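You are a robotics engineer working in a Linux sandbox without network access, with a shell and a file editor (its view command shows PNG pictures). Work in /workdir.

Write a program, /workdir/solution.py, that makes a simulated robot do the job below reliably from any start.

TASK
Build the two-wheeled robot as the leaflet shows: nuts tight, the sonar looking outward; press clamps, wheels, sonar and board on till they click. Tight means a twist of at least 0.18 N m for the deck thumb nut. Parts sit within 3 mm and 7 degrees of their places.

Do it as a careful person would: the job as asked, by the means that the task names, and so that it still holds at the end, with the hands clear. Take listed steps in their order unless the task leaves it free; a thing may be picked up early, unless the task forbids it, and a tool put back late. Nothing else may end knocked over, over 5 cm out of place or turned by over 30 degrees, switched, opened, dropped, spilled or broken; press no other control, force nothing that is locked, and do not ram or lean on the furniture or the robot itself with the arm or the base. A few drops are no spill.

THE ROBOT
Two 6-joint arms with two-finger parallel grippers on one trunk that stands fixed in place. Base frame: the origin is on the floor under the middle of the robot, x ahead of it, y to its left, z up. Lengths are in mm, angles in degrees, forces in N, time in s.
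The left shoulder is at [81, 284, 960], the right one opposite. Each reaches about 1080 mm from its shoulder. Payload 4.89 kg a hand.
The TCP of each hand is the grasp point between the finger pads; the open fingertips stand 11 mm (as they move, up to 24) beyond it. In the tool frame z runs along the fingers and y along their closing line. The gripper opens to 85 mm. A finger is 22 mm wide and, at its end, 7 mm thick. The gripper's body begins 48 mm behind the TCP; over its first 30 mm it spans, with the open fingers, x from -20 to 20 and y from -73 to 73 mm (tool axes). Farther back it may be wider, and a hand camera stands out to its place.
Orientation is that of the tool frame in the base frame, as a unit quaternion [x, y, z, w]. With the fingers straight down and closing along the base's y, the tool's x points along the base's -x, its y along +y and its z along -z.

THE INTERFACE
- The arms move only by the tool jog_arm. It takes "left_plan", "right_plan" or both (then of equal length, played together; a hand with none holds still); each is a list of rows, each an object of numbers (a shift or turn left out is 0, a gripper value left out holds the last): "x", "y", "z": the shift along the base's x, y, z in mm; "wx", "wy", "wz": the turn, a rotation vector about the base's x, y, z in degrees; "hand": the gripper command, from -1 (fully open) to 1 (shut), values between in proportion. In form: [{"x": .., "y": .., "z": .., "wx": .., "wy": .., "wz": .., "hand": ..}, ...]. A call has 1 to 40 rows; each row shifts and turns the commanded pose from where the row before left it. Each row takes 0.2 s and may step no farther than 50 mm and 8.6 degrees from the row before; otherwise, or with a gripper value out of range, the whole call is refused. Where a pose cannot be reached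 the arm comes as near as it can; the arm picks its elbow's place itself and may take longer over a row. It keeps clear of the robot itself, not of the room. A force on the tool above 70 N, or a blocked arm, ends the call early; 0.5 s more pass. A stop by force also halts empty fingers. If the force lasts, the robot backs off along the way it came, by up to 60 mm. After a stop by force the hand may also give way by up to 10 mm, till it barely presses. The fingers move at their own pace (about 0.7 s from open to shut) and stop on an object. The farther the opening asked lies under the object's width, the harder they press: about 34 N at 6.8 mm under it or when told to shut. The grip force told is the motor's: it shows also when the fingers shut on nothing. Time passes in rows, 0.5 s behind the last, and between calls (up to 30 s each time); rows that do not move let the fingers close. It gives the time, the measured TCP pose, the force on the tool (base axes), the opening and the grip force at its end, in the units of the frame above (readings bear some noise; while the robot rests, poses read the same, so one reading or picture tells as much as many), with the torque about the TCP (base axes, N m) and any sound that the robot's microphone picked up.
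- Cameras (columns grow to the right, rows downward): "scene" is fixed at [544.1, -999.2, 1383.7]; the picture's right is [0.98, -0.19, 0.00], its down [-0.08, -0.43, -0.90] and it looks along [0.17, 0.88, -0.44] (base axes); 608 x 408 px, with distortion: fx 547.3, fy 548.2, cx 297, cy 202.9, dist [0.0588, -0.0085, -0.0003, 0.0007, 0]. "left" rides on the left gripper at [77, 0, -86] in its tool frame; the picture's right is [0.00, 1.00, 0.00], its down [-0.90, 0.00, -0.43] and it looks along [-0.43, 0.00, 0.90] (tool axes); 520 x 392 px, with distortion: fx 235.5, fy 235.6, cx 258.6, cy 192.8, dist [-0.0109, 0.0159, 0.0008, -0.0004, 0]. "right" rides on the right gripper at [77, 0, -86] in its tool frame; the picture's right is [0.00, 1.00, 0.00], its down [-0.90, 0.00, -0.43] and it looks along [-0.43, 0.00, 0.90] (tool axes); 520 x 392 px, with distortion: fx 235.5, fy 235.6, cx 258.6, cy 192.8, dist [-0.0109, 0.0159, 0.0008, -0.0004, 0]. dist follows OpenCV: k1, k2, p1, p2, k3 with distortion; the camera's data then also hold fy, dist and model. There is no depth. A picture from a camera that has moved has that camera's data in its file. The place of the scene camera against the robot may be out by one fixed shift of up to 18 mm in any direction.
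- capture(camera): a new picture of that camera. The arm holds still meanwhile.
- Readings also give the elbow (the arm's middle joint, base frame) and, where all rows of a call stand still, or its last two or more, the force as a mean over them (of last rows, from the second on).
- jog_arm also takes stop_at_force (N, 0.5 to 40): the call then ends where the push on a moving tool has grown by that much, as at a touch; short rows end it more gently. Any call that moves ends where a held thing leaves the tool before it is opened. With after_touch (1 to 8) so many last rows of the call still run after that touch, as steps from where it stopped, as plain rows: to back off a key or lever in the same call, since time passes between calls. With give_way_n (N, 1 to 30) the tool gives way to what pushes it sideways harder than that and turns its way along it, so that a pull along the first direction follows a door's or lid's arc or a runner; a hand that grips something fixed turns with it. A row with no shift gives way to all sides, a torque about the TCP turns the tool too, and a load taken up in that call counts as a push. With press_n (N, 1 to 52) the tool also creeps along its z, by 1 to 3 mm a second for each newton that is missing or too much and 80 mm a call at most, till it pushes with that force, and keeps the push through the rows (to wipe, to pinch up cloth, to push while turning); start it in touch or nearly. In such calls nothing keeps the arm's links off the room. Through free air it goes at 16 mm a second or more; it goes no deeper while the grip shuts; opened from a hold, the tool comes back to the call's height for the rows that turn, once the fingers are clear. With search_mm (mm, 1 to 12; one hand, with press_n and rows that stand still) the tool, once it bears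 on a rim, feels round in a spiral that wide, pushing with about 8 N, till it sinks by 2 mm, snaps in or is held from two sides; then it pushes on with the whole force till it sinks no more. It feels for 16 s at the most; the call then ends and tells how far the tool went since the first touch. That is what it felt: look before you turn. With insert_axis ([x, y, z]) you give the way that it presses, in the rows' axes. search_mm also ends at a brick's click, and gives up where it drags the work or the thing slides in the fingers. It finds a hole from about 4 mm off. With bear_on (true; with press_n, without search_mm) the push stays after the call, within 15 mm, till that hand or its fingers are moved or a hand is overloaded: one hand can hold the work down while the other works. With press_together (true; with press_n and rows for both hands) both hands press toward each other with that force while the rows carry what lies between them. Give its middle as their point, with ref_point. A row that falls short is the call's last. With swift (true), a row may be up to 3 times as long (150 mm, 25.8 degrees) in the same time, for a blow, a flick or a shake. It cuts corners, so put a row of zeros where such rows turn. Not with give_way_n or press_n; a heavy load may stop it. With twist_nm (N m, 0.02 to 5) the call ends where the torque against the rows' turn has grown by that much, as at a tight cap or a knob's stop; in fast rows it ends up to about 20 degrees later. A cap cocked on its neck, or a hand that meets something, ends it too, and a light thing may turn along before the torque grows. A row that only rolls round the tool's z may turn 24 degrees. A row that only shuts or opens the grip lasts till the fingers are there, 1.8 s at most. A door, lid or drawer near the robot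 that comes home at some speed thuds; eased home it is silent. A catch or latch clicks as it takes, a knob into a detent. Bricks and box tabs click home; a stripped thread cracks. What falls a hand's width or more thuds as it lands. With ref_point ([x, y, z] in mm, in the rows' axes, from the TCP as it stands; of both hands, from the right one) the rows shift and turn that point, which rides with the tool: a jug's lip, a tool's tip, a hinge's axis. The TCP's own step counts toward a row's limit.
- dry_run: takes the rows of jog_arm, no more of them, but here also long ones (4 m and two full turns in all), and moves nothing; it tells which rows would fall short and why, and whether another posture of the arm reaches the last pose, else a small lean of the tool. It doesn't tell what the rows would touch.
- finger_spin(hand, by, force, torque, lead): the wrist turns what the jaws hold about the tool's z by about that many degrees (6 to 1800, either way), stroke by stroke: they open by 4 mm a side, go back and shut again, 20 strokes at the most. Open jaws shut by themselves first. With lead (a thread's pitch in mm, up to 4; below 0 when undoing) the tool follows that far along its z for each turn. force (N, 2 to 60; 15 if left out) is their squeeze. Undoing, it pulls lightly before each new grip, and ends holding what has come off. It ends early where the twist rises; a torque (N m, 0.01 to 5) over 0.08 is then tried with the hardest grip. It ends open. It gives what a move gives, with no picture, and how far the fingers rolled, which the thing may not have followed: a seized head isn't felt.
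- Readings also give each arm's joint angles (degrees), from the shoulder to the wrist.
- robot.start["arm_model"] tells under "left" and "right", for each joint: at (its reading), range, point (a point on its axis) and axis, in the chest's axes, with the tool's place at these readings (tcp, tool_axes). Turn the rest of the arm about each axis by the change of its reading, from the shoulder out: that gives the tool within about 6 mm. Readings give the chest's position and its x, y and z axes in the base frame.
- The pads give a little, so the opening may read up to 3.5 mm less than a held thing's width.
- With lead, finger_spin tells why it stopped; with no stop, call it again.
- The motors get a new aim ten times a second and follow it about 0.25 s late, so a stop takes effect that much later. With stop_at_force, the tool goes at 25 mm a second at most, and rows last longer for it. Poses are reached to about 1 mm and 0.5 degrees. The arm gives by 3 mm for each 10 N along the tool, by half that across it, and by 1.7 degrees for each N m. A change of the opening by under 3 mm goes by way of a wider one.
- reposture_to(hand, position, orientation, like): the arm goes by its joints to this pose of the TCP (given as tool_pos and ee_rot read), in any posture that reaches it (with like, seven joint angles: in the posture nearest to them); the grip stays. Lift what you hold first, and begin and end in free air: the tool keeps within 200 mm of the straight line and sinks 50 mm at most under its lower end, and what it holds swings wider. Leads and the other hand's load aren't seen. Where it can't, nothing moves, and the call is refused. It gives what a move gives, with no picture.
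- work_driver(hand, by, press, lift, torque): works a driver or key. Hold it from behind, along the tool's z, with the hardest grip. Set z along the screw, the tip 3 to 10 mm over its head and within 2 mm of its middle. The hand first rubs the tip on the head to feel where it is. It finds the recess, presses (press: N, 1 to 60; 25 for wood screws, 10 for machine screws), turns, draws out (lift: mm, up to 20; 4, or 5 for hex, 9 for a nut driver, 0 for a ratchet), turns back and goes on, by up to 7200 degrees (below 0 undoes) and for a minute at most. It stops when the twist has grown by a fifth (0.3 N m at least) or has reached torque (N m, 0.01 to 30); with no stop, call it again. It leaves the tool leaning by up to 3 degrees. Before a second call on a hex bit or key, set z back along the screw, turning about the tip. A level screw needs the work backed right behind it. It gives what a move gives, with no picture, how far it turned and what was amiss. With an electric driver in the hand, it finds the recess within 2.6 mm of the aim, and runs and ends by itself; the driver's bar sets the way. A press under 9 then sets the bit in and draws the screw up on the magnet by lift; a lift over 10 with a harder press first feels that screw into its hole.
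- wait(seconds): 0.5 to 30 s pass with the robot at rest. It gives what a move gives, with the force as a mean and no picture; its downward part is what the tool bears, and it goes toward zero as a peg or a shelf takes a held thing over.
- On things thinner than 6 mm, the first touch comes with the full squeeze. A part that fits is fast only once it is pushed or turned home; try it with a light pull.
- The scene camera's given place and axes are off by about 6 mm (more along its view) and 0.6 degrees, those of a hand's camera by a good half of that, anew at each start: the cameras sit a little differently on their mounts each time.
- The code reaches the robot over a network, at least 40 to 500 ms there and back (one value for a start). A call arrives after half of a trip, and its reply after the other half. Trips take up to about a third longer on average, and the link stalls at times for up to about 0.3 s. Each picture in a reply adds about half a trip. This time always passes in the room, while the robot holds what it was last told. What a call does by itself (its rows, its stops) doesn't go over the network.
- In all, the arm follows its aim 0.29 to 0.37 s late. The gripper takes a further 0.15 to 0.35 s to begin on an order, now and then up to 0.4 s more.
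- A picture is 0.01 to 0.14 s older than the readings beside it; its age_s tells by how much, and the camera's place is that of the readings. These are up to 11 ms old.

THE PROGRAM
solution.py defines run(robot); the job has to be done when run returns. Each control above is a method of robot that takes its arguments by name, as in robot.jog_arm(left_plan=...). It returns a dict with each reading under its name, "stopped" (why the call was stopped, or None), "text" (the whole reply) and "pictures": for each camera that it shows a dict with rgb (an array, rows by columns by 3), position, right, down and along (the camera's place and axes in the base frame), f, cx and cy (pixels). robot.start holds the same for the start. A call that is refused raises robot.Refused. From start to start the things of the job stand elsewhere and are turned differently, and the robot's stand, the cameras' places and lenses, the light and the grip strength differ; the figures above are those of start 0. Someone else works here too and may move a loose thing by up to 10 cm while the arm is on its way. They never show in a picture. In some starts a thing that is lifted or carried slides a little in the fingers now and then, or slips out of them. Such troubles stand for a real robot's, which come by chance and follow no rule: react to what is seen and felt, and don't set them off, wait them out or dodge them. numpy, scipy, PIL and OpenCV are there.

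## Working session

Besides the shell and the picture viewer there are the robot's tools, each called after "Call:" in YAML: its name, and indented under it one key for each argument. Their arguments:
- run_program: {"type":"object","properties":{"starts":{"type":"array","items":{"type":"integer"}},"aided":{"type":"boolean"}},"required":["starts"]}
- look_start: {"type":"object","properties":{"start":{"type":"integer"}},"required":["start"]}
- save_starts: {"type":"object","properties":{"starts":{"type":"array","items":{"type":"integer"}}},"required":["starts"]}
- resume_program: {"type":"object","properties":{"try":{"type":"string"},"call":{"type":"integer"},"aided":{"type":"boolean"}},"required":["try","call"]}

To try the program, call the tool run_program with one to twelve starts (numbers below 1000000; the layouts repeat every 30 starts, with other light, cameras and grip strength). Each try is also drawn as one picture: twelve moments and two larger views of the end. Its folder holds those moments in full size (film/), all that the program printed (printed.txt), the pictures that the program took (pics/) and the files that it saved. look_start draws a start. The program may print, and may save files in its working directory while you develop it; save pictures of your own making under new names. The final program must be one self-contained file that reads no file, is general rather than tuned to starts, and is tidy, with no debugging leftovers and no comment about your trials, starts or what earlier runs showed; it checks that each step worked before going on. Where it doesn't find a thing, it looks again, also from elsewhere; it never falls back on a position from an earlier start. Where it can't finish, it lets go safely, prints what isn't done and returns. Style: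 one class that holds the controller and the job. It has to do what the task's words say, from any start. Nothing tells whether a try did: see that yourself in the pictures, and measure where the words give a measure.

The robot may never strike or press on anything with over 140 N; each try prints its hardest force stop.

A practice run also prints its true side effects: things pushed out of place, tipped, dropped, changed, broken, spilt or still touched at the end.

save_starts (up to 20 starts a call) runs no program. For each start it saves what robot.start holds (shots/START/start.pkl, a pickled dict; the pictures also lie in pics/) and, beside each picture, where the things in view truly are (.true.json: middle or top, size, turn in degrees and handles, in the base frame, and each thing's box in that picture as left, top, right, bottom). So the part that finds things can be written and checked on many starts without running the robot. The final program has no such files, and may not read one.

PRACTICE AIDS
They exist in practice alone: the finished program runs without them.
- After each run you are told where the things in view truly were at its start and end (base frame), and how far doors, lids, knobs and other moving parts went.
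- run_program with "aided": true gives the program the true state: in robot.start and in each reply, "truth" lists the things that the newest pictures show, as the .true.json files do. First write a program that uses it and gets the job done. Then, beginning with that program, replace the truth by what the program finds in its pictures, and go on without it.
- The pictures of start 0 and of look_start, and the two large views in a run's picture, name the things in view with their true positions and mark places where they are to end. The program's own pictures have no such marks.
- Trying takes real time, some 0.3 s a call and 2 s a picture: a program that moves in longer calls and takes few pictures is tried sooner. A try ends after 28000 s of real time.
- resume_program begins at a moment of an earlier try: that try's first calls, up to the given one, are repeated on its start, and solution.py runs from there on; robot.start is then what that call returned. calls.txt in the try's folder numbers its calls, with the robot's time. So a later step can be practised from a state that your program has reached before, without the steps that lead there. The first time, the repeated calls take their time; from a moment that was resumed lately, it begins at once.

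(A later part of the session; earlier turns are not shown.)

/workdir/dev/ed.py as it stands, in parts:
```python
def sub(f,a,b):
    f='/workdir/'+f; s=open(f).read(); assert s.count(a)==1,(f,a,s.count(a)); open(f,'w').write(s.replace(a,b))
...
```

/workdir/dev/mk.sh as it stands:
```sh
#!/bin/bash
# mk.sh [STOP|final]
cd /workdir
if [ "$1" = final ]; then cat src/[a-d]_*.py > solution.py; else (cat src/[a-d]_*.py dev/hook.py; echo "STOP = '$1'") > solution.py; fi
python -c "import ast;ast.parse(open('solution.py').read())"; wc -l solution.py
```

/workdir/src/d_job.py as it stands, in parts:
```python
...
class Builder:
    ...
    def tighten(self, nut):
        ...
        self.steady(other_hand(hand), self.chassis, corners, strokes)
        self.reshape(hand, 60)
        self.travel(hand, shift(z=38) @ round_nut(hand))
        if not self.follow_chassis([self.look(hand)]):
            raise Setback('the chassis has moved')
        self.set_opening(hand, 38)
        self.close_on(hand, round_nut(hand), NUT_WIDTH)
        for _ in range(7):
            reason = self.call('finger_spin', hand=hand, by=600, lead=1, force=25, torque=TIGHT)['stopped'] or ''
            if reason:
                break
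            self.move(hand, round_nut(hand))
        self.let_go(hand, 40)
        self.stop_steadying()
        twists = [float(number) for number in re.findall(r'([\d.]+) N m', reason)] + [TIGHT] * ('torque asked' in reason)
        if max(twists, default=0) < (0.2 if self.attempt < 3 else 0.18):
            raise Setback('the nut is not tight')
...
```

```bash
cd /workdir; cat src/c_plan.py; cat dev/ed.py; tail -30 /tmp/mc0.txt; pgrep -af mc.py
```

```text
# ---------------------------------------------------------------- reach and clearance

def arm_layout(hand, place, along):
    """For places of the TCP and directions of the fingers: the axis of the wrist's middle joint,
    the end of the forearm, and how far that is from the shoulder."""
    shoulder = np.array([60, 420 * SIDES[hand], 220])
    wrist = place - 242 * along - shoulder
    radius = np.maximum(np.hypot(wrist[..., 0], wrist[..., 1]), 135)
    bearing = np.arctan2(wrist[..., 1], wrist[..., 0]) + SIDES[hand] * np.arcsin(134 / radius)
    normal = np.stack([-np.sin(bearing), np.cos(bearing), 0 * bearing], -1)
    axis = unit(np.cross(along, normal))
    forearm = wrist - 100 * axis + 134 * SIDES[hand] * normal
    return axis, shoulder + forearm, np.linalg.norm(forearm, axis=-1)


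def roll_of(hand, T):
    """The angle of the wrist's last joint."""
    axis = arm_layout(hand, T[..., :3, 3], T[..., :3, 2])[0]
    return np.degrees(np.arctan2((axis * T[..., :3, 1]).sum(-1) * -1, (axis * T[..., :3, 0]).sum(-1) * -1))


def tool_at(hand, place, along, roll):
    x = moved(turn(along, -roll), -arm_layout(hand, place, along)[0])
    return pose(place, np.c_[x, np.cross(along, x), along])


def effort(hand, T):
    """How awkward tool poses are for an arm; infinite where it does not reach them."""
    stretch, roll = arm_layout(hand, T[..., :3, 3], T[..., :3, 2])[2], abs(roll_of(hand, T))
    lean = np.degrees(np.arccos(np.clip(-T[..., 2, 2], -1, 1)))
    reached = (stretch > 240) & (stretch < 803) & (roll < 160) & (lean < 53) & (T[..., 1, 3] * SIDES[hand] > -280)
    return np.where(reached, lean / 20 + np.maximum(stretch - 770, 0) / 40 + stretch / 1000 + (roll / 200) ** 2, np.inf)


def apart(shape, T, things, enough):
    """The least distance from a model to the things, or what is enough if it is more."""
    least, back = enough, inverse(T)
    if things:
        distances = outside_by(shape, moved(back, np.array([middle_of(thing) for thing in things])))
        for thing, far in zip(things, distances):
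            if least > 0 and far < thing.shape.radius + least:
                least = min(least, outside_by(shape, moved(back @ thing.T, thing.shape.probes)).min(),
                            outside_by(thing.shape, moved(inverse(thing.T) @ T, shape.probes)).min())
    return least


def gap(shape, T, things, enough):
    """The same, with the table as one of the things."""
    return apart(shape, T, things, min(enough, lowest(shape, T)))


def arm_gap(hand, T, things):
    """The least distance from the wrist's joints to the table and the things."""
    axis, forearm, _ = arm_layout(hand, T[:3, 3], T[:3, 2])
    joints = np.array([forearm, T[:3, 3] - 242 * T[:3, 2] - 100 * axis])
    return min([joints[:, 2].min()] + [outside_by(thing.shape, moved(inverse(thing.T), joints)).min() for thing in things]) - 65


def best_stance(hand, tools, efforts, width, things, spares, bound=np.inf):
    """The cheapest of the tool poses at which the fingers can close on a width, and open by one of the spares."""
    best = None
    for i in np.argsort(efforts):
        T = tools[i]
        if efforts[i] >= bound:
            break
        if gap(hand_model(round(width + 3.5), True), T, things, 2) < 1.1 or arm_gap(hand, T, things) < 10:
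            continue
        for rank, spare in enumerate(spares):
            fingers = hand_model(round(width + spare), True)
            cost = efforts[i] + 0.5 * rank + 0.6 * (4 - gap(fingers, shift(z=3) @ T, things, 4))
            if cost < bound and gap(fingers, T, things, 2) >= 1.1:
                best, bound = Record(T=T, like=i, opening=width + spare, cost=cost), cost
    return best


def goal_at(T, hands=HANDS, reserved=()):
    """A pose for a thing, with the hands that may bring it there and the room that they must leave free."""
    return Record(T=T, hands=hands, reserved=reserved)


def plan_move(thing, goal, others):
    """The best hand and grip to take a thing from where it is to a goal, or None."""
    kind, options, best, bound = thing.kind, [], None, np.inf
    at_start, at_goal = [thing, *others], [body(kind.shape, goal.T), *goal.reserved, *others]
    for hand in goal.hands:
        picks, puts = thing.T @ kind.tools, goal.T @ kind.tools
        for grip, *stances in zip(kind.grips, picks, effort(hand, picks), puts, effort(hand, puts)):
            options.append((grip.cost + stances[1].min() + stances[3].min(), hand, grip, *stances))
    for least, hand, grip, picks, pick_efforts, puts, put_efforts in sorted(options, key=lambda option: option[0]):
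        if least >= bound:
            break
        pick = best_stance(hand, picks, pick_efforts, grip.width, at_start, (16, 11, 7), bound - least + pick_efforts.min())
        put = pick and best_stance(hand, puts, put_efforts, grip.width, at_goal, (10, 6), bound - grip.cost - pick.cost)
        if put:
            bound = grip.cost + pick.cost + put.cost
            best = Record(hand=hand, grip=grip, pick=pick, put=put, cost=bound)
    return best


def can_be_gripped(thing, others):
    return plan_move(thing, goal_at(thing.T), others) is not None


def leaning(bearing, lean):
    """The direction of fingers that lean from the vertical and point toward a bearing."""
    return moved(turn(EZ, bearing) @ turn(EY, -lean), -EZ)


def watching_poses(view, thing, eye, blockers):
    """Tool poses from which the view's hand sees a thing well, and from another side than an eye does; the best first."""
    point, hand, rated = middle_of(thing), view.hand, []
    probes = moved(thing.T, thing.shape.probes[::1 + len(thing.shape.probes) // 25])
    for bearing, far, height, lean, roll in itertools.product(range(0, 181, 30), (65, 100, 135), (15, 50), (20, 45), range(-140, 141, 70)):
        bearing *= -SIDES[hand]
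        T = tool_at(hand, point - far * leaning(bearing, 90) + height * EZ, leaning(bearing, lean), roll)
        if np.isfinite(effort(hand, T)):
            trial = view_from(view, T)
            ray = point - trial.camera[:3, 3]
            spread = np.linalg.norm(np.cross(unit(ray), unit(point - eye)))
            rated.append((in_sight(trial, probes, blockers).mean() * spread / np.linalg.norm(ray), T))
    return [T for merit, T in sorted(rated, key=lambda pair: -pair[0]) if merit > 0.001]


def pressing_poses(hand, points):
    """Tool poses at which an edge of the shut fingertips rests on one of the points, the wrist on its own side; the handiest first."""
    fingers, tools = hand_model(0, False), []
    for point, bearing, lean, roll in itertools.product(points, range(0, 181, 15), (10, 20, 30, 40, 50), turns(EZ, 4)):
        T = turn(EZ, -SIDES[hand] * bearing) @ turn(EY, 180 - lean) @ roll
        corners = moved(T, fingers.corners)
        tools.append(pose(point - corners[corners[:, 2] < corners[:, 2].min() + 0.1].mean(0)) @ T)
    efforts = effort(hand, np.array(tools))
    return [tools[i] for i in np.argsort(efforts) if np.isfinite(efforts[i])]


def backed_off(T):
    return shift(z=10) @ T @ shift(z=-25)


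def free_spots(thing, middle, others):
    """Places on the table or in a tray with room all round for a thing, the handiest first."""
    room = model([(prism(circle(thing.shape.radius + 16), TRAY_FLOOR + 1.5, 60), None)], step=6)
    places = [middle + (x, y, 0) for x in range(-160, 101, 20) for y in range(-420, 421, 20)]
    places.sort(key=lambda place: np.linalg.norm(place - middle_of(thing)) + 1.2 * np.linalg.norm(place - (660, middle[1], 0)))
    taken = []
    for place in places:
        if (place[0] - thing.shape.radius > middle[0] - 190 and all(np.linalg.norm(place - other) > 35 for other in taken)
                and gap(room, pose(place), others, 1) > 0):
            taken.append(place)
            in_tray = any(outside_by(other.shape, moved(inverse(other.T), place[None] + EZ))[0] < 0 for other in others)
            yield pose(place + EZ * TRAY_FLOOR * in_tray)


def plan_stopover(thing, goal, spots, others):
    """A pose at a free spot, and the move there, from which a thing can go on to its goal, if it has one."""
    def options(rest):
        for spot, yaw in itertools.product(spots, turns(EZ, 8)):
            T = spot @ yaw @ shift(*-moved(rest, thing.shape.middle)[:2]) @ rest
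            plan = plan_move(thing, goal_at(T), others)
            onward = plan and (plan_move(Record(kind=thing.kind, shape=thing.shape, T=T), goal, others) if goal else plan)
            if onward:
                yield plan.cost + onward.cost, T, plan

    for rest in thing.kind.rests:
        found = list(itertools.islice(options(rest), 6))
        if found:
            return min(found, key=lambda option: option[0])[1:]
    return None, None
def sub(f,a,b):
    f='/workdir/'+f; s=open(f).read(); assert s.count(a)==1,(f,a,s.count(a)); open(f,'w').write(s.replace(a,b))
def between(f,a,b,new):
    f='/workdir/'+f; s=open(f).read(); i=s.index(a); j=s.index(b,i); open(f,'w').write(s[:i]+new+s[j:])
A,B,C,D='src/a_geo.py','src/b_vis.py','src/c_plan.py','src/d_job.py'
sonar 1 [ -4. -24.] chassis gap 12 ['blocked'] 0s
board 0 [  14. -244.] chassis gap 99 ['w18 g0.0 cost1.4 lean 0>0'] 0s
board 1 [ 16. -11.] chassis gap 16 ['no stopover'] 26s
board 2 [-27.  93.] chassis gap 37 ['w50 g2.7 cost4.2 lean 0>0', 'w24 g0.9 cost11.4 lean 40>50'] 70s
deck 0 [ -41. -232.] chassis gap 99 ['w38 g0.0 cost1.3 lean 0>0'] 0s
deck 1 [  6. 248.] chassis gap 99 ['no stopover'] 6s
nut 0 [ -34. -244.] chassis gap 99 ['w26 g0.0 cost1.2 lean 0>0'] 0s
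nut 1 [37. 50.] chassis gap 65 ['w26 g0.9 cost7.0 lean 40>50'] 0s
nut 2 [-3. 41.] chassis gap 19 ['w26 g5.4 cost11.6 lean 50>40', 'w26 g0.0 cost5.9 lean 40>50'] 16s
pillar 0 [-43. 188.] chassis gap 99 ['w16 g0.0 cost1.3 lean 0>0'] 0s
pillar 1 [ -83. -197.] chassis gap 83 ['w16 g3.6 cost10.6 lean 50>40'] 2s
wheel 0 [30. 39.] chassis gap 36 ['w52 g0.0 cost1.7 lean 0>0'] 0s
wheel 1 [  38. -248.] chassis gap 99 ['w52 g0.9 cost6.9 lean 40>50'] 0s
wheel 2 [ -88. -195.] chassis gap 99 ['w52 g1.8 cost7.5 lean 50>40', 'w52 g0.0 cost1.7 lean 0>0'] 2s
battery 0 [ -37. -167.] chassis gap 89 ['w50 g0.0 cost1.3 lean 0>0'] 0s
battery 1 [-157.  128.] chassis gap 60 ['w50 g1.8 cost3.2 lean 0>0', 'w50 g4.5 cost10.3 lean 50>40'] 34s
battery 2 [-18.  67.] chassis gap 13 ['w30 g2.7 cost8.7 lean 40>50', 'w50 g0.0 cost1.4 lean 0>0'] 6s
motor 0 [ 58. 254.] chassis gap 99 ['w20 g0.9 cost4.0 lean 10>10'] 0s
motor 1 [-91. 130.] chassis gap 63 ['w20 g3.6 cost9.6 lean 50>40'] 1s
clamp 0 [ -55. -146.] chassis gap 77 ['w28 g0.9 cost2.4 lean 0>0'] 0s
clamp 1 [  55. -236.] chassis gap 99 ['w28 g0.0 cost1.6 lean 0>0', 'w28 g0.0 cost5.8 lean 40>50'] 2s
clamp 2 [ -73. -161.] chassis gap 86 ['w22 g2.7 cost8.4 lean 40>50', 'w28 g0.9 cost2.3 lean 0>0'] 1s
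clamp 3 [-18. 135.] chassis gap 73 ['w28 g4.5 cost13.4 lean 50>40', 'w28 g0.0 cost6.6 lean 40>50'] 6s
sonar 0 [-151. -184.] chassis gap 92 ['w46 g0.9 cost4.6 lean 20>20', 'w46 g0.0 cost5.7 lean 50>40'] 1s
sonar 1 [-10. 202.] chassis gap 99 ['blocked'] 0s
board 0 [ -8. 248.] chassis gap 99 ['w18 g0.0 cost1.4 lean 0>0'] 0s
board 1 [  46. -243.] chassis gap 99 ['w50 g4.5 cost10.5 lean 50>40', 'w24 g0.9 cost11.5 lean 40>50'] 12s
board 2 [-89. 294.] chassis gap 99 ['w24 g0.9 cost11.5 lean 40>50'] 0s
deck 0 [ 57. -43.] chassis gap 38 ['w38 g0.0 cost1.6 lean 0>0'] 0s
deck 1 [51. 62.] chassis gap 24 ['no stopover'] 10s
```

```bash
cd /workdir; for r in 033_start1044 033_start1045 033_start1079 030_start1060 030_start1072 029_start1038; do echo $r $(awk '{if($4=="finger_spin") printf "%.0f ", $2-p; p=$2}' runs/$r/calls.txt); grep stopped runs/$r/trace.txt | grep -i "twist\|strokes" | cut -c1-120; done
python - <<'E'
exec(open('dev/ed.py').read())
sub(D,"lead=1, force=25,","lead=1, force=38,")
E
dev/mk.sh
```

```text
033_start1044 43 43 43 46 51 46 43 43 44 46 50 49 51 50 52 50 46
   #555 stopped it turns too hard, or the strokes slip, at about 0.22 N m 357.0
   #657 stopped it turns too hard, or the strokes slip, at about 0.24 N m 418.0
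033_start1045 42 42 43 38 42 42 43 38
   #614 stopped the twist at the wrist rose to the torque asked for 353.0
   #680 stopped the twist at the wrist rose to the torque asked for 354.0
033_start1079 42 44 44 43 43 44 43 46 46
   #575 stopped it turns too hard, or the strokes slip, at about 0.23 N m 470.0
   #645 stopped the twist at the wrist rose to the torque asked for 366.0
030_start1060 44 44 44 59 76 69 44 44 44 72 32
   #584 stopped the twist at the wrist rose to the torque asked for 446.0
   #647 stopped the twist at the wrist rose to the torque asked for 151.0
030_start1072 44 44 44 47 31 44 44 45 46 34
   #551 stopped the twist at the wrist rose to the torque asked for 151.0
   #613 stopped the twist at the wrist rose to the torque asked for 186.0
029_start1038 43 43 43 79 60 83 43 44 44 64
   #545 stopped the twist at the wrist rose to the torque asked for 511.0
   #610 stopped the twist at the wrist rose to the torque asked for 491.0
1564 solution.py
```

Call:
run_program:
  starts: [1044,1082,1083,1085,1086,1087,1088,1089]
  aided: true

```text
start 1044: the program ran to its end; ended at 1003 s after 515 calls; force stops 0; side effects: none; picture: runs/034_start1044/film.png
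truly, at the start (base frame, mm): robot chassis middle [822.0, 71.0, 770.0], turned 89.0 degrees; drive motor middle [725.0, 198.0, 754.0], turned -92.0 degrees; deck pillar middle [698.0, 28.0, 756.0], turned -30.0 degrees; drive motor middle [725.0, -158.0, 754.0], turned -91.0 degrees; deck pillar middle [630.0, 20.0, 756.0], turned 116.0 degrees; battery pack middle [881.0, -33.0, 750.0], turned -161.0 degrees; top deck middle [900.0, 338.0, 757.0], turned -175.0 degrees; motor clamp middle [766.0, 156.0, 758.0], turned -46.0 degrees; motor clamp middle [776.0, -16.0, 754.0], turned 175.0 degrees; drive wheel middle [725.0, 315.0, 770.0], turned 70.0 degrees; drive wheel middle [725.0, -275.0, 770.0], turned 70.0 degrees; deck thumb nut middle [752.0, 274.0, 751.0], turned -118.0 degrees; deck thumb nut middle [898.0, -170.0, 751.0], turned 157.0 degrees; control board middle [854.0, -100.0, 753.0], turned -88.0 degrees; sonar head middle [676.0, 88.0, 747.0], turned -145.0 degrees; first robot tray middle [790.0, 245.0, 747.0], turned -90.0 degrees
truly, at the end (base frame, mm): robot chassis middle [774.0, 87.0, 782.0], turned 32.0 degrees; drive motor middle [725.0, 199.0, 754.0], turned -93.0 degrees; deck pillar middle [830.0, -199.0, 760.0], turned -60.0 degrees; drive motor middle [725.0, -158.0, 754.0], turned -91.0 degrees; deck pillar middle [710.0, -219.0, 760.0], turned 90.0 degrees; battery pack middle [881.0, -33.0, 750.0], turned -161.0 degrees; top deck middle [900.0, 338.0, 757.0], turned -175.0 degrees; motor clamp middle [758.0, 177.0, 758.0], turned -32.0 degrees; motor clamp middle [790.0, 221.0, 758.0], turned -180.0 degrees; drive wheel middle [725.0, 315.0, 770.0], turned 70.0 degrees; drive wheel middle [725.0, -275.0, 770.0], turned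 70.0 degrees; deck thumb nut middle [752.0, 274.0, 751.0], turned -118.0 degrees; control board middle [854.0, -100.0, 753.0], turned -88.0 degrees; sonar head middle [772.0, -200.0, 751.0], turned -90.0 degrees; first robot tray middle [790.0, 245.0, 747.0], turned -90.0 degrees; second robot tray middle [790.0, -205.0, 747.0], turned -90.0 degrees
Setback: the chassis slipped out of the fingers.
Setback: the chassis is not to be seen.
Setback: the chassis is not to be seen.
Setback: the chassis is not to be seen.
Setback: the chassis is not to be seen.
Setback: the chassis is not to be seen.
Setback: the chassis is not to be seen.
Setback: the chassis is not to be seen.
Not done: battery, motor, motor, clamp, clamp, wheel, wheel, sonar, pillar, pillar, deck, nut, nut, board

start 1082: the program ran to its end; ended at 1538 s after 584 calls; force stops 0; side effects: none; picture: runs/034_start1082/film.png
truly, at the start (base frame, mm): robot chassis middle [678.0, 25.0, 770.0], turned -80.0 degrees; drive motor middle [575.0, 198.0, 754.0], turned -90.0 degrees; deck pillar middle [530.0, 379.0, 756.0], turned 125.0 degrees; drive motor middle [556.0, -169.0, 754.0], turned -90.0 degrees; deck pillar middle [817.0, -275.0, 756.0], turned -105.0 degrees; battery pack middle [664.0, 165.0, 754.0], turned 25.0 degrees; top deck middle [824.0, 268.0, 752.0], turned 79.0 degrees; motor clamp middle [740.0, 188.0, 758.0], turned 85.0 degrees; motor clamp middle [633.0, -170.0, 758.0], turned 109.0 degrees; drive wheel middle [575.0, 315.0, 770.0], turned 69.0 degrees; drive wheel middle [551.0, -285.0, 770.0], turned 67.0 degrees; deck thumb nut middle [553.0, 80.0, 747.0], turned 73.0 degrees; deck thumb nut middle [496.0, 23.0, 747.0], turned 8.0 degrees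; control board middle [707.0, -273.0, 753.0], turned -111.0 degrees; sonar head middle [694.0, -73.0, 747.0], turned 2.0 degrees; second robot tray middle [619.0, -218.0, 747.0], turned -92.0 degrees
truly, at the end (base frame, mm): robot chassis middle [619.0, 15.0, 770.0], turned -92.0 degrees; drive motor middle [620.0, 47.0, 766.0], turned 86.0 degrees; deck pillar middle [583.0, 15.0, 768.0], turned 119.0 degrees; drive motor middle [618.0, -17.0, 766.0], turned 91.0 degrees; deck pillar middle [682.0, 14.0, 768.0], turned -108.0 degrees; battery pack middle [654.0, 14.0, 762.0], turned 88.0 degrees; top deck middle [633.0, 14.0, 790.0], turned 88.0 degrees; motor clamp middle [619.0, 41.0, 767.0], turned 89.0 degrees; motor clamp middle [618.0, -11.0, 767.0], turned -91.0 degrees; drive wheel middle [621.0, 73.0, 766.0], turned 174.0 degrees; drive wheel middle [617.0, -43.0, 766.0], turned 0.0 degrees; deck thumb nut middle [683.0, 13.0, 796.0], turned 30.0 degrees; deck thumb nut middle [583.0, 16.0, 796.0], turned -14.0 degrees; control board middle [633.0, 14.0, 800.0], turned -92.0 degrees; sonar head middle [547.0, 17.0, 770.0], turned -91.0 degrees; first robot tray middle [640.0, 245.0, 747.0], turned -90.0 degrees

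start 1083: the program ran to its end; ended at 1498 s after 562 calls; force stops 0; side effects: none; picture: runs/034_start1083/film.png
truly, at the start (base frame, mm): robot chassis middle [739.0, 58.0, 770.0], turned -87.0 degrees; drive motor middle [725.0, 248.0, 754.0], turned -91.0 degrees; deck pillar middle [1003.0, 339.0, 756.0], turned 54.0 degrees; drive motor middle [725.0, -108.0, 754.0], turned -88.0 degrees; deck pillar middle [697.0, -304.0, 756.0], turned 51.0 degrees; battery pack middle [821.0, 156.0, 750.0], turned -21.0 degrees; top deck middle [860.0, 315.0, 758.0], turned 0.0 degrees; motor clamp middle [735.0, 456.0, 754.0], turned 120.0 degrees; motor clamp middle [631.0, -35.0, 754.0], turned 143.0 degrees; drive wheel middle [725.0, 365.0, 770.0], turned 70.0 degrees; drive wheel middle [725.0, -225.0, 770.0], turned 69.0 degrees; deck thumb nut middle [898.0, 123.0, 747.0], turned 91.0 degrees; deck thumb nut middle [822.0, -83.0, 751.0], turned 83.0 degrees; control board middle [819.0, -362.0, 749.0], turned 116.0 degrees; sonar head middle [917.0, -291.0, 747.0], turned -148.0 degrees; first robot tray middle [790.0, 295.0, 747.0], turned -90.0 degrees
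truly, at the end (base frame, mm): robot chassis middle [697.0, 81.0, 770.0], turned -89.0 degrees; deck pillar middle [761.0, 83.0, 768.0], turned 49.0 degrees; deck pillar middle [660.0, 80.0, 768.0], turned 64.0 degrees; battery pack middle [732.0, 82.0, 762.0], turned -89.0 degrees; top deck middle [711.0, 81.0, 790.0], turned -89.0 degrees; motor clamp middle [696.0, 107.0, 767.0], turned 91.0 degrees; drive wheel middle [695.0, 139.0, 766.0], turned 151.0 degrees; drive wheel middle [698.0, 23.0, 766.0], turned 178.0 degrees; deck thumb nut middle [761.0, 82.0, 796.0], turned 54.0 degrees; deck thumb nut middle [661.0, 81.0, 796.0], turned 99.0 degrees; control board middle [711.0, 81.0, 800.0], turned 91.0 degrees; sonar head middle [625.0, 80.0, 770.0], turned -90.0 degrees; first robot tray middle [790.0, 295.0, 747.0], turned -90.0 degrees

start 1085: the program ran to its end; ended at 1763 s after 699 calls; force stops 0; side effects: none; picture: runs/034_start1085/film.png
truly, at the start (base frame, mm): robot chassis middle [870.0, 20.0, 770.0], turned -90.0 degrees; drive motor middle [775.0, 198.0, 754.0], turned -93.0 degrees; deck pillar middle [978.0, 220.0, 756.0], turned -179.0 degrees; drive motor middle [775.0, -158.0, 754.0], turned -87.0 degrees; deck pillar middle [932.0, -223.0, 760.0], turned -67.0 degrees; battery pack middle [740.0, -41.0, 750.0], turned 141.0 degrees; top deck middle [821.0, 420.0, 746.0], turned -42.0 degrees; motor clamp middle [976.0, 36.0, 754.0], turned 11.0 degrees; motor clamp middle [888.0, -320.0, 756.0], turned 14.0 degrees; drive wheel middle [775.0, 315.0, 770.0], turned 71.0 degrees; drive wheel middle [775.0, -275.0, 770.0], turned 69.0 degrees; deck thumb nut middle [706.0, 364.0, 747.0], turned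 -54.0 degrees; deck thumb nut middle [817.0, -226.0, 751.0], turned 175.0 degrees; control board middle [780.0, -345.0, 751.0], turned -44.0 degrees; sonar head middle [706.0, -391.0, 747.0], turned -77.0 degrees; first robot tray middle [840.0, 245.0, 747.0], turned -90.0 degrees
truly, at the end (base frame, mm): robot chassis middle [729.0, 19.0, 770.0], turned -90.0 degrees; drive motor middle [730.0, 51.0, 766.0], turned 90.0 degrees; deck pillar middle [793.0, 18.0, 768.0], turned 180.0 degrees; drive motor middle [729.0, -13.0, 766.0], turned 92.0 degrees; deck pillar middle [693.0, 19.0, 768.0], turned -65.0 degrees; battery pack middle [764.0, 19.0, 762.0], turned 90.0 degrees; top deck middle [743.0, 18.0, 790.0], turned -90.0 degrees; motor clamp middle [729.0, 45.0, 767.0], turned -91.0 degrees; drive wheel middle [729.0, 77.0, 766.0], turned 127.0 degrees; drive wheel middle [729.0, -39.0, 766.0], turned 5.0 degrees; deck thumb nut middle [693.0, 19.0, 796.0], turned -67.0 degrees; deck thumb nut middle [793.0, 19.0, 796.0], turned -166.0 degrees; control board middle [743.0, 18.0, 800.0], turned -91.0 degrees; sonar head middle [657.0, 19.0, 771.0], turned -90.0 degrees

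start 1086: the program ran to its end; ended at 1424 s after 509 calls; force stops 0; side effects: none; picture: runs/034_start1086/film.png
truly, at the start (base frame, mm): robot chassis middle [664.0, -83.0, 770.0], turned 90.0 degrees; drive motor middle [625.0, 98.0, 754.0], turned -93.0 degrees; deck pillar middle [697.0, 186.0, 760.0], turned -112.0 degrees; drive motor middle [625.0, -258.0, 754.0], turned -88.0 degrees; deck pillar middle [541.0, -432.0, 756.0], turned 82.0 degrees; battery pack middle [675.0, 117.0, 754.0], turned 85.0 degrees; top deck middle [720.0, 293.0, 753.0], turned 6.0 degrees; motor clamp middle [810.0, -142.0, 754.0], turned -105.0 degrees; motor clamp middle [547.0, -73.0, 754.0], turned -4.0 degrees; drive wheel middle [625.0, 215.0, 770.0], turned 71.0 degrees; drive wheel middle [625.0, -375.0, 770.0], turned 69.0 degrees; deck thumb nut middle [529.0, 64.0, 747.0], turned -144.0 degrees; deck thumb nut middle [632.0, -480.0, 747.0], turned -172.0 degrees; control board middle [814.0, -321.0, 753.0], turned 12.0 degrees; sonar head middle [568.0, -242.0, 755.0], turned -120.0 degrees; first robot tray middle [690.0, 145.0, 747.0], turned -90.0 degrees
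truly, at the end (base frame, mm): robot chassis middle [670.0, -77.0, 770.0], turned -87.0 degrees; deck pillar middle [734.0, -73.0, 768.0], turned -107.0 degrees; drive motor middle [672.0, -109.0, 766.0], turned 94.0 degrees; deck pillar middle [634.0, -78.0, 768.0], turned 94.0 degrees; battery pack middle [705.0, -75.0, 762.0], turned 93.0 degrees; top deck middle [683.0, -75.0, 790.0], turned 93.0 degrees; motor clamp middle [671.0, -102.0, 767.0], turned -86.0 degrees; motor clamp middle [668.0, -51.0, 767.0], turned 94.0 degrees; drive wheel middle [666.0, -19.0, 766.0], turned 75.0 degrees; drive wheel middle [673.0, -135.0, 766.0], turned 10.0 degrees; deck thumb nut middle [634.0, -79.0, 796.0], turned -162.0 degrees; deck thumb nut middle [734.0, -73.0, 796.0], turned -146.0 degrees; control board middle [683.0, -75.0, 800.0], turned 93.0 degrees; sonar head middle [598.0, -81.0, 770.0], turned -86.0 degrees; second robot tray middle [690.0, -305.0, 747.0], turned -90.0 degrees; first robot tray middle [690.0, 145.0, 747.0], turned -90.0 degrees

start 1087: the program ran to its end; ended at 1705 s after 697 calls; force stops 0; side effects: none; picture: runs/034_start1087/film.png
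truly, at the start (base frame, mm): robot chassis middle [748.0, 45.0, 770.0], turned -95.0 degrees; drive motor middle [619.0, 215.0, 754.0], turned -92.0 degrees; deck pillar middle [682.0, -46.0, 756.0], turned 37.0 degrees; drive motor middle [615.0, -158.0, 754.0], turned -86.0 degrees; deck pillar middle [619.0, 23.0, 756.0], turned 122.0 degrees; battery pack middle [707.0, 217.0, 754.0], turned 57.0 degrees; top deck middle [819.0, 320.0, 756.0], turned 8.0 degrees; motor clamp middle [574.0, 173.0, 758.0], turned 3.0 degrees; motor clamp middle [726.0, -354.0, 754.0], turned 139.0 degrees; drive wheel middle [624.0, 332.0, 770.0], turned 67.0 degrees; drive wheel middle [618.0, -275.0, 770.0], turned 70.0 degrees; deck thumb nut middle [564.0, 104.0, 747.0], turned -141.0 degrees; deck thumb nut middle [549.0, 32.0, 747.0], turned -118.0 degrees; control board middle [755.0, -273.0, 753.0], turned -17.0 degrees; sonar head middle [595.0, -378.0, 747.0], turned -162.0 degrees; second robot tray middle [681.0, -203.0, 747.0], turned -89.0 degrees
truly, at the end (base frame, mm): robot chassis middle [674.0, 67.0, 779.0], turned -96.0 degrees; drive motor middle [619.0, 215.0, 754.0], turned -92.0 degrees; deck pillar middle [682.0, -46.0, 756.0], turned 37.0 degrees; drive motor middle [615.0, -158.0, 754.0], turned -86.0 degrees; deck pillar middle [614.0, 12.0, 756.0], turned 118.0 degrees; battery pack middle [707.0, 217.0, 754.0], turned 57.0 degrees; top deck middle [819.0, 320.0, 756.0], turned 8.0 degrees; motor clamp middle [574.0, 173.0, 758.0], turned 3.0 degrees; motor clamp middle [726.0, -354.0, 754.0], turned 139.0 degrees; drive wheel middle [624.0, 332.0, 770.0], turned 67.0 degrees; drive wheel middle [618.0, -275.0, 770.0], turned 70.0 degrees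; deck thumb nut middle [564.0, 104.0, 747.0], turned -141.0 degrees; deck thumb nut middle [549.0, 32.0, 747.0], turned -118.0 degrees; control board middle [755.0, -273.0, 753.0], turned -17.0 degrees; sonar head middle [595.0, -378.0, 747.0], turned -162.0 degrees; first robot tray middle [686.0, 259.0, 747.0], turned -93.0 degrees
Setback: the left hand has no free way.
Setback: the chassis is not to be seen.
Setback: the chassis is not to be seen.
Setback: the chassis is not to be seen.
Setback: the chassis is not to be seen.
Setback: the chassis is not to be seen.
Setback: the chassis is not to be seen.
Setback: the chassis is not to be seen.
Not done: battery, motor, motor, clamp, clamp, wheel, wheel, sonar, pillar, pillar, deck, nut, nut, board

start 1088: the program ran to its end; ended at 1504 s after 544 calls; force stops 0; side effects: none; picture: runs/034_start1088/film.png
truly, at the start (base frame, mm): robot chassis middle [547.0, 43.0, 770.0], turned 69.0 degrees; drive motor middle [594.0, 277.0, 754.0], turned -88.0 degrees; deck pillar middle [495.0, 156.0, 756.0], turned -115.0 degrees; drive motor middle [593.0, -111.0, 754.0], turned -87.0 degrees; deck pillar middle [545.0, -68.0, 760.0], turned 123.0 degrees; battery pack middle [707.0, 101.0, 750.0], turned -34.0 degrees; top deck middle [743.0, 386.0, 758.0], turned 107.0 degrees; motor clamp middle [741.0, 248.0, 758.0], turned -85.0 degrees; motor clamp middle [592.0, -317.0, 754.0], turned 47.0 degrees; drive wheel middle [590.0, 393.0, 770.0], turned 72.0 degrees; drive wheel middle [593.0, -227.0, 770.0], turned 68.0 degrees; deck thumb nut middle [493.0, 387.0, 747.0], turned 53.0 degrees; deck thumb nut middle [488.0, -134.0, 747.0], turned 46.0 degrees; control board middle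 [687.0, -74.0, 753.0], turned 104.0 degrees; sonar head middle [766.0, 7.0, 747.0], turned -101.0 degrees; first robot tray middle [657.0, 325.0, 747.0], turned -88.0 degrees
truly, at the end (base frame, mm): robot chassis middle [577.0, 78.0, 770.0], turned -94.0 degrees; deck pillar middle [541.0, 80.0, 768.0], turned -120.0 degrees; drive motor middle [574.0, 46.0, 766.0], turned 87.0 degrees; deck pillar middle [640.0, 72.0, 768.0], turned 147.0 degrees; battery pack middle [612.0, 75.0, 762.0], turned -94.0 degrees; top deck middle [591.0, 77.0, 790.0], turned 85.0 degrees; motor clamp middle [579.0, 103.0, 767.0], turned -95.0 degrees; drive wheel middle [581.0, 135.0, 766.0], turned 174.0 degrees; drive wheel middle [572.0, 20.0, 766.0], turned 2.0 degrees; deck thumb nut middle [641.0, 73.0, 796.0], turned 37.0 degrees; deck thumb nut middle [541.0, 80.0, 796.0], turned 32.0 degrees; control board middle [591.0, 77.0, 800.0], turned 85.0 degrees; sonar head middle [505.0, 83.0, 770.0], turned -93.0 degrees; first robot tray middle [657.0, 325.0, 747.0], turned -88.0 degrees; second robot tray middle [658.0, -157.0, 747.0], turned -90.0 degrees
Setback: the sonar slipped out of the fingers.

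start 1089: the program ran to its end; ended at 5288 s after 2140 calls; force stops 0; side effects: none; picture: runs/034_start1089/film.png
truly, at the start (base frame, mm): robot chassis middle [812.0, -72.0, 770.0], turned 158.0 degrees; drive motor middle [675.0, 98.0, 754.0], turned -93.0 degrees; deck pillar middle [652.0, -140.0, 756.0], turned -2.0 degrees; drive motor middle [675.0, -258.0, 754.0], turned -89.0 degrees; deck pillar middle [579.0, -64.0, 756.0], turned 100.0 degrees; battery pack middle [932.0, 155.0, 750.0], turned -171.0 degrees; top deck middle [754.0, 281.0, 754.0], turned -176.0 degrees; motor clamp middle [718.0, 179.0, 758.0], turned -174.0 degrees; motor clamp middle [679.0, -189.0, 756.0], turned 3.0 degrees; drive wheel middle [675.0, 215.0, 770.0], turned 71.0 degrees; drive wheel middle [675.0, -375.0, 770.0], turned 69.0 degrees; deck thumb nut middle [654.0, 305.0, 747.0], turned -57.0 degrees; deck thumb nut middle [776.0, -345.0, 751.0], turned 61.0 degrees; control board middle [817.0, -504.0, 749.0], turned 58.0 degrees; sonar head middle [848.0, -294.0, 751.0], turned -65.0 degrees; second robot tray middle [740.0, -305.0, 747.0], turned -90.0 degrees
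truly, at the end (base frame, mm): robot chassis middle [678.0, -69.0, 770.0], turned -110.0 degrees; drive motor middle [688.0, -39.0, 766.0], turned 51.0 degrees; deck pillar middle [738.0, -91.0, 768.0], turned -55.0 degrees; drive motor middle [667.0, -100.0, 766.0], turned 70.0 degrees; battery pack middle [711.0, -81.0, 762.0], turned -110.0 degrees; top deck middle [690.0, -74.0, 790.0], turned -110.0 degrees; motor clamp middle [686.0, -45.0, 767.0], turned 70.0 degrees; motor clamp middle [669.0, -94.0, 767.0], turned 70.0 degrees; drive wheel middle [697.0, -14.0, 766.0], turned 106.0 degrees; drive wheel middle [658.0, -124.0, 766.0], turned 160.0 degrees; deck thumb nut middle [644.0, -57.0, 796.0], turned -149.0 degrees; deck thumb nut middle [738.0, -91.0, 796.0], turned 63.0 degrees; control board middle [817.0, -504.0, 749.0], turned 58.0 degrees; sonar head middle [610.0, -45.0, 770.0], turned -109.0 degrees; second robot tray middle [740.0, -305.0, 747.0], turned -90.0 degrees; first robot tray middle [740.0, 145.0, 747.0], turned -90.0 degrees
Setback: the wheel slipped out of the fingers.
Setback: the nut is not tight.
Setback: the nut is not tight.
Setback: the nut is not tight.
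Setback: the chassis is not to be seen.
Setback: the chassis is not to be seen.
Setback: the chassis is not to be seen.
Setback: the chassis is not to be seen.
Setback: the chassis is not to be seen.
Setback: the chassis is not to be seen.
Setback: the chassis is not to be seen.
Not done: nut, board
```

```bash
cd /workdir; OMP_NUM_THREADS=1 python dev/sum.py 034_; grep -v "^    " runs/034_start1044/trace.txt | cut -c1-220 | head -70
```

```text
034_start1044 | prep#69 Pr:son put 2 Pl:cla put 2 Pr:pil put 2 Pr:pil put 2 Pl:cha put [stopped in row 15 (left hand): the held thing left the tool;] !!chassis slipped out of fin#169 s.70 s.70 s.72 s.72 s.72 s.72 s.71 s.71 s.71 s.71 s.72 s.71 s.71 s.72 s.71 s.71 s.70 s.72 s.71 s.72 s.70 s.72 s.71 s.72 s.71 s.71 s.72 s.72 |end t1003 calls 515 pics 177 real 768 cpu 96
034_start1082 | prep#71 Pl:nut put 2 Pl:cha put 2 | batt#111 Pl 1 | moto#137 Pr 1 | moto#164 Pl 2 | clam#191 Prg0.9 SNAP 0 | clam#218 Plg0.9 SNAP 1 | whee#243 Pr 2 st SNAP -1 | whee#276 Pl 2 st SNAP -1 | sona#318 Pr40>50 h1/1 6 SNAP prT | pill#352 Pl 0 | pill#379 Pr h1/0 1 | deck#405 Pl 0 | nut#435 Pl 0 2 st [the twist at the wrist rose to the torque asked for 380.0] | nut#492 Pl h1/1 0 2 st [the twist at the wrist rose to the torque asked for 375.0] | boar#552 Pr SNAP 2 |end t1538 calls 584 pics 130 real 2279 cpu 134
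034_start1083 | prep#70 Pl:cha put 2 | batt#90 Pl 0 | moto#114 Pr 1 | moto#141 Pl 1 | clam#169 Plg0.9 SNAP 0 | clam#192 Plg0.9 h2/0 SNAP 0 | whee#216 Pr 2 st SNAP 0 | whee#249 Pl 2 st SNAP -0 | sona#283 Pr put 2 Pl40>50 6 SNAP prT | pill#338 Pr 0 | pill#366 Pl10>10 0 | deck#392 Pl h2/0 0 | nut#416 Pr 0 1 st [the twist at the wrist rose to the torque asked for 401.0] | nut#471 Pl 0 2 st [the twist at the wrist rose to the torque asked for 394.0] | boar#532 Pr SNAP 1 |end t1498 calls 562 pics 130 real 2234 cpu 113
034_start1085 | prep#88 Pr:bat put 2 Pl:cha put 2 | batt#138 Pr 1 | moto#167 Pr 0 | moto#198 Pl 1 | clam#227 Pr9>0g0.9 12 12 12 SNAP 0 | clam#274 Pl30>30 12 12 SNAP 0 | whee#314 Pr 1 st SNAP -1 | whee#352 Pl 2 st SNAP -0 | sona#394 Pr50>40g0.9 h1/0 4 SNAP prT | pill#433 Pr 1 | pill#464 Pl10>10 0 | deck#495 Pl 1 | nut#530 Pl 1 2 st [the twist at the wrist rose to the torque asked for 367.0] | nut#591 Pr 0 2 st [the twist at the wrist rose to the torque asked for 399.0] | boar#659 Pr 8 SNAP 2 |end t1763 calls 699 pics 142 real 2429 cpu 134
034_start1086 | prep#53 Pr:cha put 8 | batt#77 Pl 0 | moto#100 Pr 1 | moto#123 Pl 0 | clam#148 Prg0.9 SNAP 0 | clam#169 Prg0.9 12 SNAP 1 | whee#195 Pr 1 st SNAP -1 | whee#227 Pl 2 st SNAP -1 | sona#261 Pr39>50g0.9 h1/1 5 SNAP prT | pill#295 Pr 0 | pill#318 Pl -0 | deck#343 Pl6>0 -0 | nut#367 Pr 0 1 st [the twist at the wrist rose to the torque asked for 374.0] | nut#417 Pr -0 2 st [the twist at the wrist rose to the torque asked for 359.0] | boar#468 Pr 6 5 6 SNAP 2 |end t1424 calls 509 pics 135 real 2166 cpu 117
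034_start1087 | prep#169 s- s- s.50 !!left hand has no free way#256 | prep#264 Pl:cha put 11 s.64 s.62 s.62 s.61 !!chassis is not to be seen#342 s.63 s.62 s.62 s.60 s.64 s.62 s.62 s.61 s.64 s.63 s.61 s.61 s.63 s.62 s.62 s.60 s.64 s.62 s.61 s.61 s.64 s.62 s.62 s.60 |end t1705 calls 697 pics 213 real 1870 cpu 554
034_start1088 | prep#57 Pl:cha put 8 | batt#77 Pl 0 | moto#99 Pr 6 6 6 1 | moto#137 Pl 0 | clam#161 Prg0.9 SNAP 1 | clam#183 Plg0.9 SNAP 1 | whee#206 Pr 2 st SNAP -1 | whee#237 Pl 2 st SNAP -0 | sona#271 Pl put 2 Pl40>50 [stopped in row 5 (left hand): the held thing left the tool; ] !!sonar slipped out of finge#301 | sona#306 s.82 Pl40>50g0.9 6 SNAP prT | pill#340 Pl -0 | pill#364 Pl 46 0 | deck#393 Pl 0 | nut#416 Pr 0 1 st [the twist at the wrist rose to the torque asked for 412.0] | nut#465 Pl h3/1 -0 2 st [the twist at the wrist rose to the torque asked for 403.0] | boar#516 Pr SNAP 2 |end t1504 calls 544 pics 145 real 2133 cpu 137
034_start1089 | prep#70 Pr:pil put 1 Pr:cha put 2 | batt#112 Pl h1/0 0 | moto#140 Pr 0 | moto#167 Pl h1/1 1 | clam#193 Pr10>0g0.9 SNAP 0 | clam#216 Plg0.9 SNAP 0 | whee#241 Pr [stopped in row 9 (right hand): the held thing left the tool;] !!wheel slipped out of finge#254 | whee#260 s.81 Pr40>50g0.9 1 st SNAP 0 | whee#297 Pl 2 st SNAP -1 | sona#333 Pr40>50 h1/1 5 SNAP prT | pill#367 Pr 0 | pill#393 Pr 0 | deck#418 Pl7>0 0 | nut#444 Pl -0 1 st !!nut is not tight#507 | nut#514 1 st !!nut is not tight#545 | nut#551 0 st [the twist at the wrist rose to the torque asked for 183.0] | nut#570 Pr 4 1 2 st [the grip shut on nothing 151.0] !!nut is not tight#633 s- s- s- s- s- s- s- s- s- s- s- s- s- s- s- s- s- s- s- s- s- s- s- s- s- s- s- s- s- s- s- s- s- s- s- s- s- s- s- s- s- s- s- s- s- s- s- s- s- s- s- s- s- s- s- s- s- s- s- s- s- s-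 s- |end t5288 calls 2140 pics 644 real 5630 cpu 690
t0 #0 survey 
  search chassis 16 ('0.50', '[820.3 69.5 4.3|0.2 -0.1 -1.2]') 9s
  search deck 16 ('0.81', '[899.4 337.9 11.5|0.1 1.0 95.4]') 0s
  search battery 16 ('0.79', '[880.5 -33.0 10.2|0.2 -0.1 108.6]') 1s
  search board 16 ('0.78', '[853.8 -100.0 2.7|-1.6 0.2 2.2]') 1s
  search sonar 16 ('0.73', '[672.2 92.5 11.3|55.4 89.6 -179.2]') 1s
  search wheel 16 ('0.85', '[725.1 314.8 30.0|-0.7 1.4 -0.2]') 1s
  search wheel 16 ('0.82', '[725.1 -274.8 30.3|-0.7 1.0 -180.0]') 1s
  search motor 16 ('0.77', '[725.0 197.8 14.2|-0.6 0.4 -0.1]') 1s
  search motor 16 ('0.71', '[725.0 -157.8 14.3|-0.2 -0.9 180.0]') 1s
  search clamp 16 ('0.76', '[766.1 156.0 18.3|1.0 -0.1 -136.0]') 1s
  search clamp 16 ('0.75', '[775.7 -15.8 14.4|-0.4 -1.1 85.3]') 1s
  search nut 16 ('0.85', '[897.7 -170.3 10.9|-0.7 -0.1 -0.8]') 1s
  search nut 16 ('0.89', '[752.2 273.9 10.7|0.0 -0.7 2.3]') 1s
  search pillar 16 ('0.77', '[630.1 20.4 15.9|0.3 0.3 -1.5]') 0s
  search pillar 16 ('0.72', '[697.9 28.0 16.1|-0.2 0.3 -1.5]') 0s
t145 survey [[1.1, 1.0, 3.5, 0.3, 0.0, -0.3, -0.1, 0.4, -0.4], [-2.1, -1.1, 3.0, 0.3, 0.0, 0.0, 0.1, -0.4, 0.3]] [791.  21.   0.]
t145 #69 prepare 
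  #73 refine sonar True [672.6 92.8 11.0|129.9 90.0 -104.9] d0.5 ['0.73', '0.87'] truth[0.0, 0.1, 0.1]
  #73 pick sonar right w46 g0.0 cost1.5 lean 0>0 roll -85>-7 open 62>56
  #79 refine sonar True [672.6 92.8 11.0|116.1 90.0 -118.7] d0.1 ['0.73', '0.87', '0.75'] truth[-0.0, 0.1, 0.1]
  #83 put [765.1 -199.5 14.9|-180.0 90.0 0.0]
  #86 feel 3.8 [0.6, -0.5, 3.8] [0.4, 1.2, 0.3] [0.0, 0.03, -0.01] True 46.3
  #97 refine clamp True [776.1 -15.5 14.0|0.0 0.0 85.4] d0.7 ['0.65', '0.77'] truth[-0.1, -0.5, 0.0]
  #97 pick clamp left w28 g0.0 cost1.4 lean 0>0 roll 17>5 open 44>38
  #103 refine clamp True [776.1 -15.5 14.0|0.0 0.0 85.5] d0.1 ['0.65', '0.77', '0.72'] truth[-0.1, -0.5, -0.0]
  #107 put [791.0 220.5 18.2|0.0 0.0 90.0]
  #110 feel 4.0 [0.3, 0.4, 4.0] [0.7, -0.4, 0.7] [-0.02, -0.03, 0.01] True 28.3
  #119 refine pillar True [630.3 20.4 16.4|0.0 0.0 -1.8] d0.5 ['0.71', '0.80'] truth[-0.3, -0.4, -0.4]
  #119 pick pillar right w16 g0.0 cost1.2 lean 0>0 roll 1>-6 open 32>26
  #124 refine pillar True [630.4 20.3 16.2|0.0 0.0 -3.3] d0.2 ['0.70', '0.78', '0.61'] truth[-0.4, -0.3, -0.2]
  #128 put [711.0 -219.5 20.0|0.0 0.0 0.0]
  #130 feel 4.4 [-0.4, 0.4, 4.4] [0.5, 0.2, -0.1] [0.01, 0.03, -0.01] True 16.0
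  #138 refine pillar True [697.8 28.2 16.1|0.0 0.0 0.1] d0.2 ['0.73', '0.81'] truth[0.2, -0.2, -0.1]
  #138 pick pillar right w16 g0.0 cost1.4 lean 0>0 roll 5>-6 open 32>26
  #143 refine pillar True [697.9 28.2 16.1|-0.0 0.0 0.0] d0.1 ['0.74', '0.80', '0.58'] truth[0.1, -0.2, -0.1]
  #148 put [831.0 -199.5 20.0|0.0 0.0 0.0]
  #151 feel 3.8 [-0.6, -0.3, 3.8] [1.0, 0.0, 0.6] [-0.01, -0.02, -0.02] True 15.9
  #160 chassis True [0.06 -0.01 -0.00|0.0 0.0 -0.0] 0.72 truth[0.1, -0.0, 0.0]
  #160 pick chassis left w6 g0.0 cost1.7 lean 0>0 roll 104>-66 open 22>16
  #164 chassis True [-0.04 0.02 0.00|0.0 0.0 -0.0] 0.72 truth[0.1, -0.0, 0.0]
  weight [0.0, 0.0, -1.3]
  #168 put [676.0 20.5 0.0|0.0 0.0 180.0]
   #169 stopped stopped in row 15 (left hand): the held thing left the tool; the commanded pose is now the measured one 
  #169 SETBACK the chassis slipped out of the fingers
  #174 chassis False [0.00 0.00 0.00|0.0 0.0 0.0] 0.13 truth[27.0, 6.2, 12.0]
  search chassis 2 ('0.70', '[770.9 91.5 12.1|0.0 10.9 -57.8]') 1s
  #178 chassis False [0.00 0.00 0.00|0.0 0.0 0.0] 0.70 truth[0.1, 0.4, 0.5]
  search chassis 6 ('0.70', '[770.6 91.6 12.2|0.0 11.1 -57.8]') 1s
  #193 chassis False [0.00 0.00 0.00|0.0 0.0 0.0] 0.71 truth[0.3, 0.3, 0.4]
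  search chassis 6 ('0.72', '[770.6 91.6 12.0|0.1 10.9 -57.8]') 1s
  #206 chassis False [0.00 0.00 0.00|0.0 0.0 0.0] 0.68 truth[0.4, 0.2, 0.6]
  search chassis 6 ('0.72', '[770.5 91.3 12.2|0.1 10.9 -57.8]') 1s
  #223 chassis False [0.00 0.00 0.00|0.0 0.0 0.0] 0.69 truth[0.5, 0.5, 0.4]
  search chassis 2 ('0.72', '[770.6 91.7 11.9|0.1 10.9 -57.8]') 1s
  #227 chassis False [0.00 0.00 0.00|0.0 0.0 0.0] 0.72 truth[0.4, 0.2, 0.6]
  search chassis 6 ('0.72', '[770.7 91.6 12.1|0.0 11.0 -57.8]') 1s
  #243 chassis False [0.00 0.00 0.00|0.0 0.0 0.0] 0.70 truth[0.3, 0.2, 0.4]
  search chassis 6 ('0.71', '[770.6 91.5 12.1|0.0 11.0 -57.8]') 1s
  #259 chassis False [-0.00 0.00 0.00|0.0 0.0 0.0] 0.70 truth[0.4, 0.4, 0.4]
  search chassis 6 ('0.71', '[770.6 91.6 12.2|0.1 11.0 -57.8]') 1s
  #272 chassis False [0.00 0.00 0.00|0.0 0.0 0.0] 0.70 truth[0.4, 0.3, 0.4]
  search chassis 2 ('0.71', '[770.5 91.4 11.9|0.0 10.9 -57.8]') 1s
  #278 chassis False [0.00 0.00 0.00|0.0 0.0 0.0] 0.68 truth[0.5, 0.4, 0.6]
  search chassis 6 ('0.71', '[770.6 91.6 12.1|0.0 10.9 -57.8]') 1s
  #294 chassis False [0.00 0.00 0.00|0.0 0.0 0.0] 0.70 truth[0.4, 0.3, 0.4]
  search chassis 6 ('0.72', '[770.6 91.6 12.0|0.1 10.9 -57.8]') 1s
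  #309 chassis False [0.00 0.00 0.00|0.0 0.0 0.0] 0.71 truth[0.4, 0.3, 0.5]
  search chassis 6 ('0.71', '[770.6 91.6 12.1|0.1 11.0 -57.8]') 1s
  #324 chassis False [0.00 0.00 0.00|0.0 0.0 0.0] 0.71 truth[0.4, 0.3, 0.5]
```

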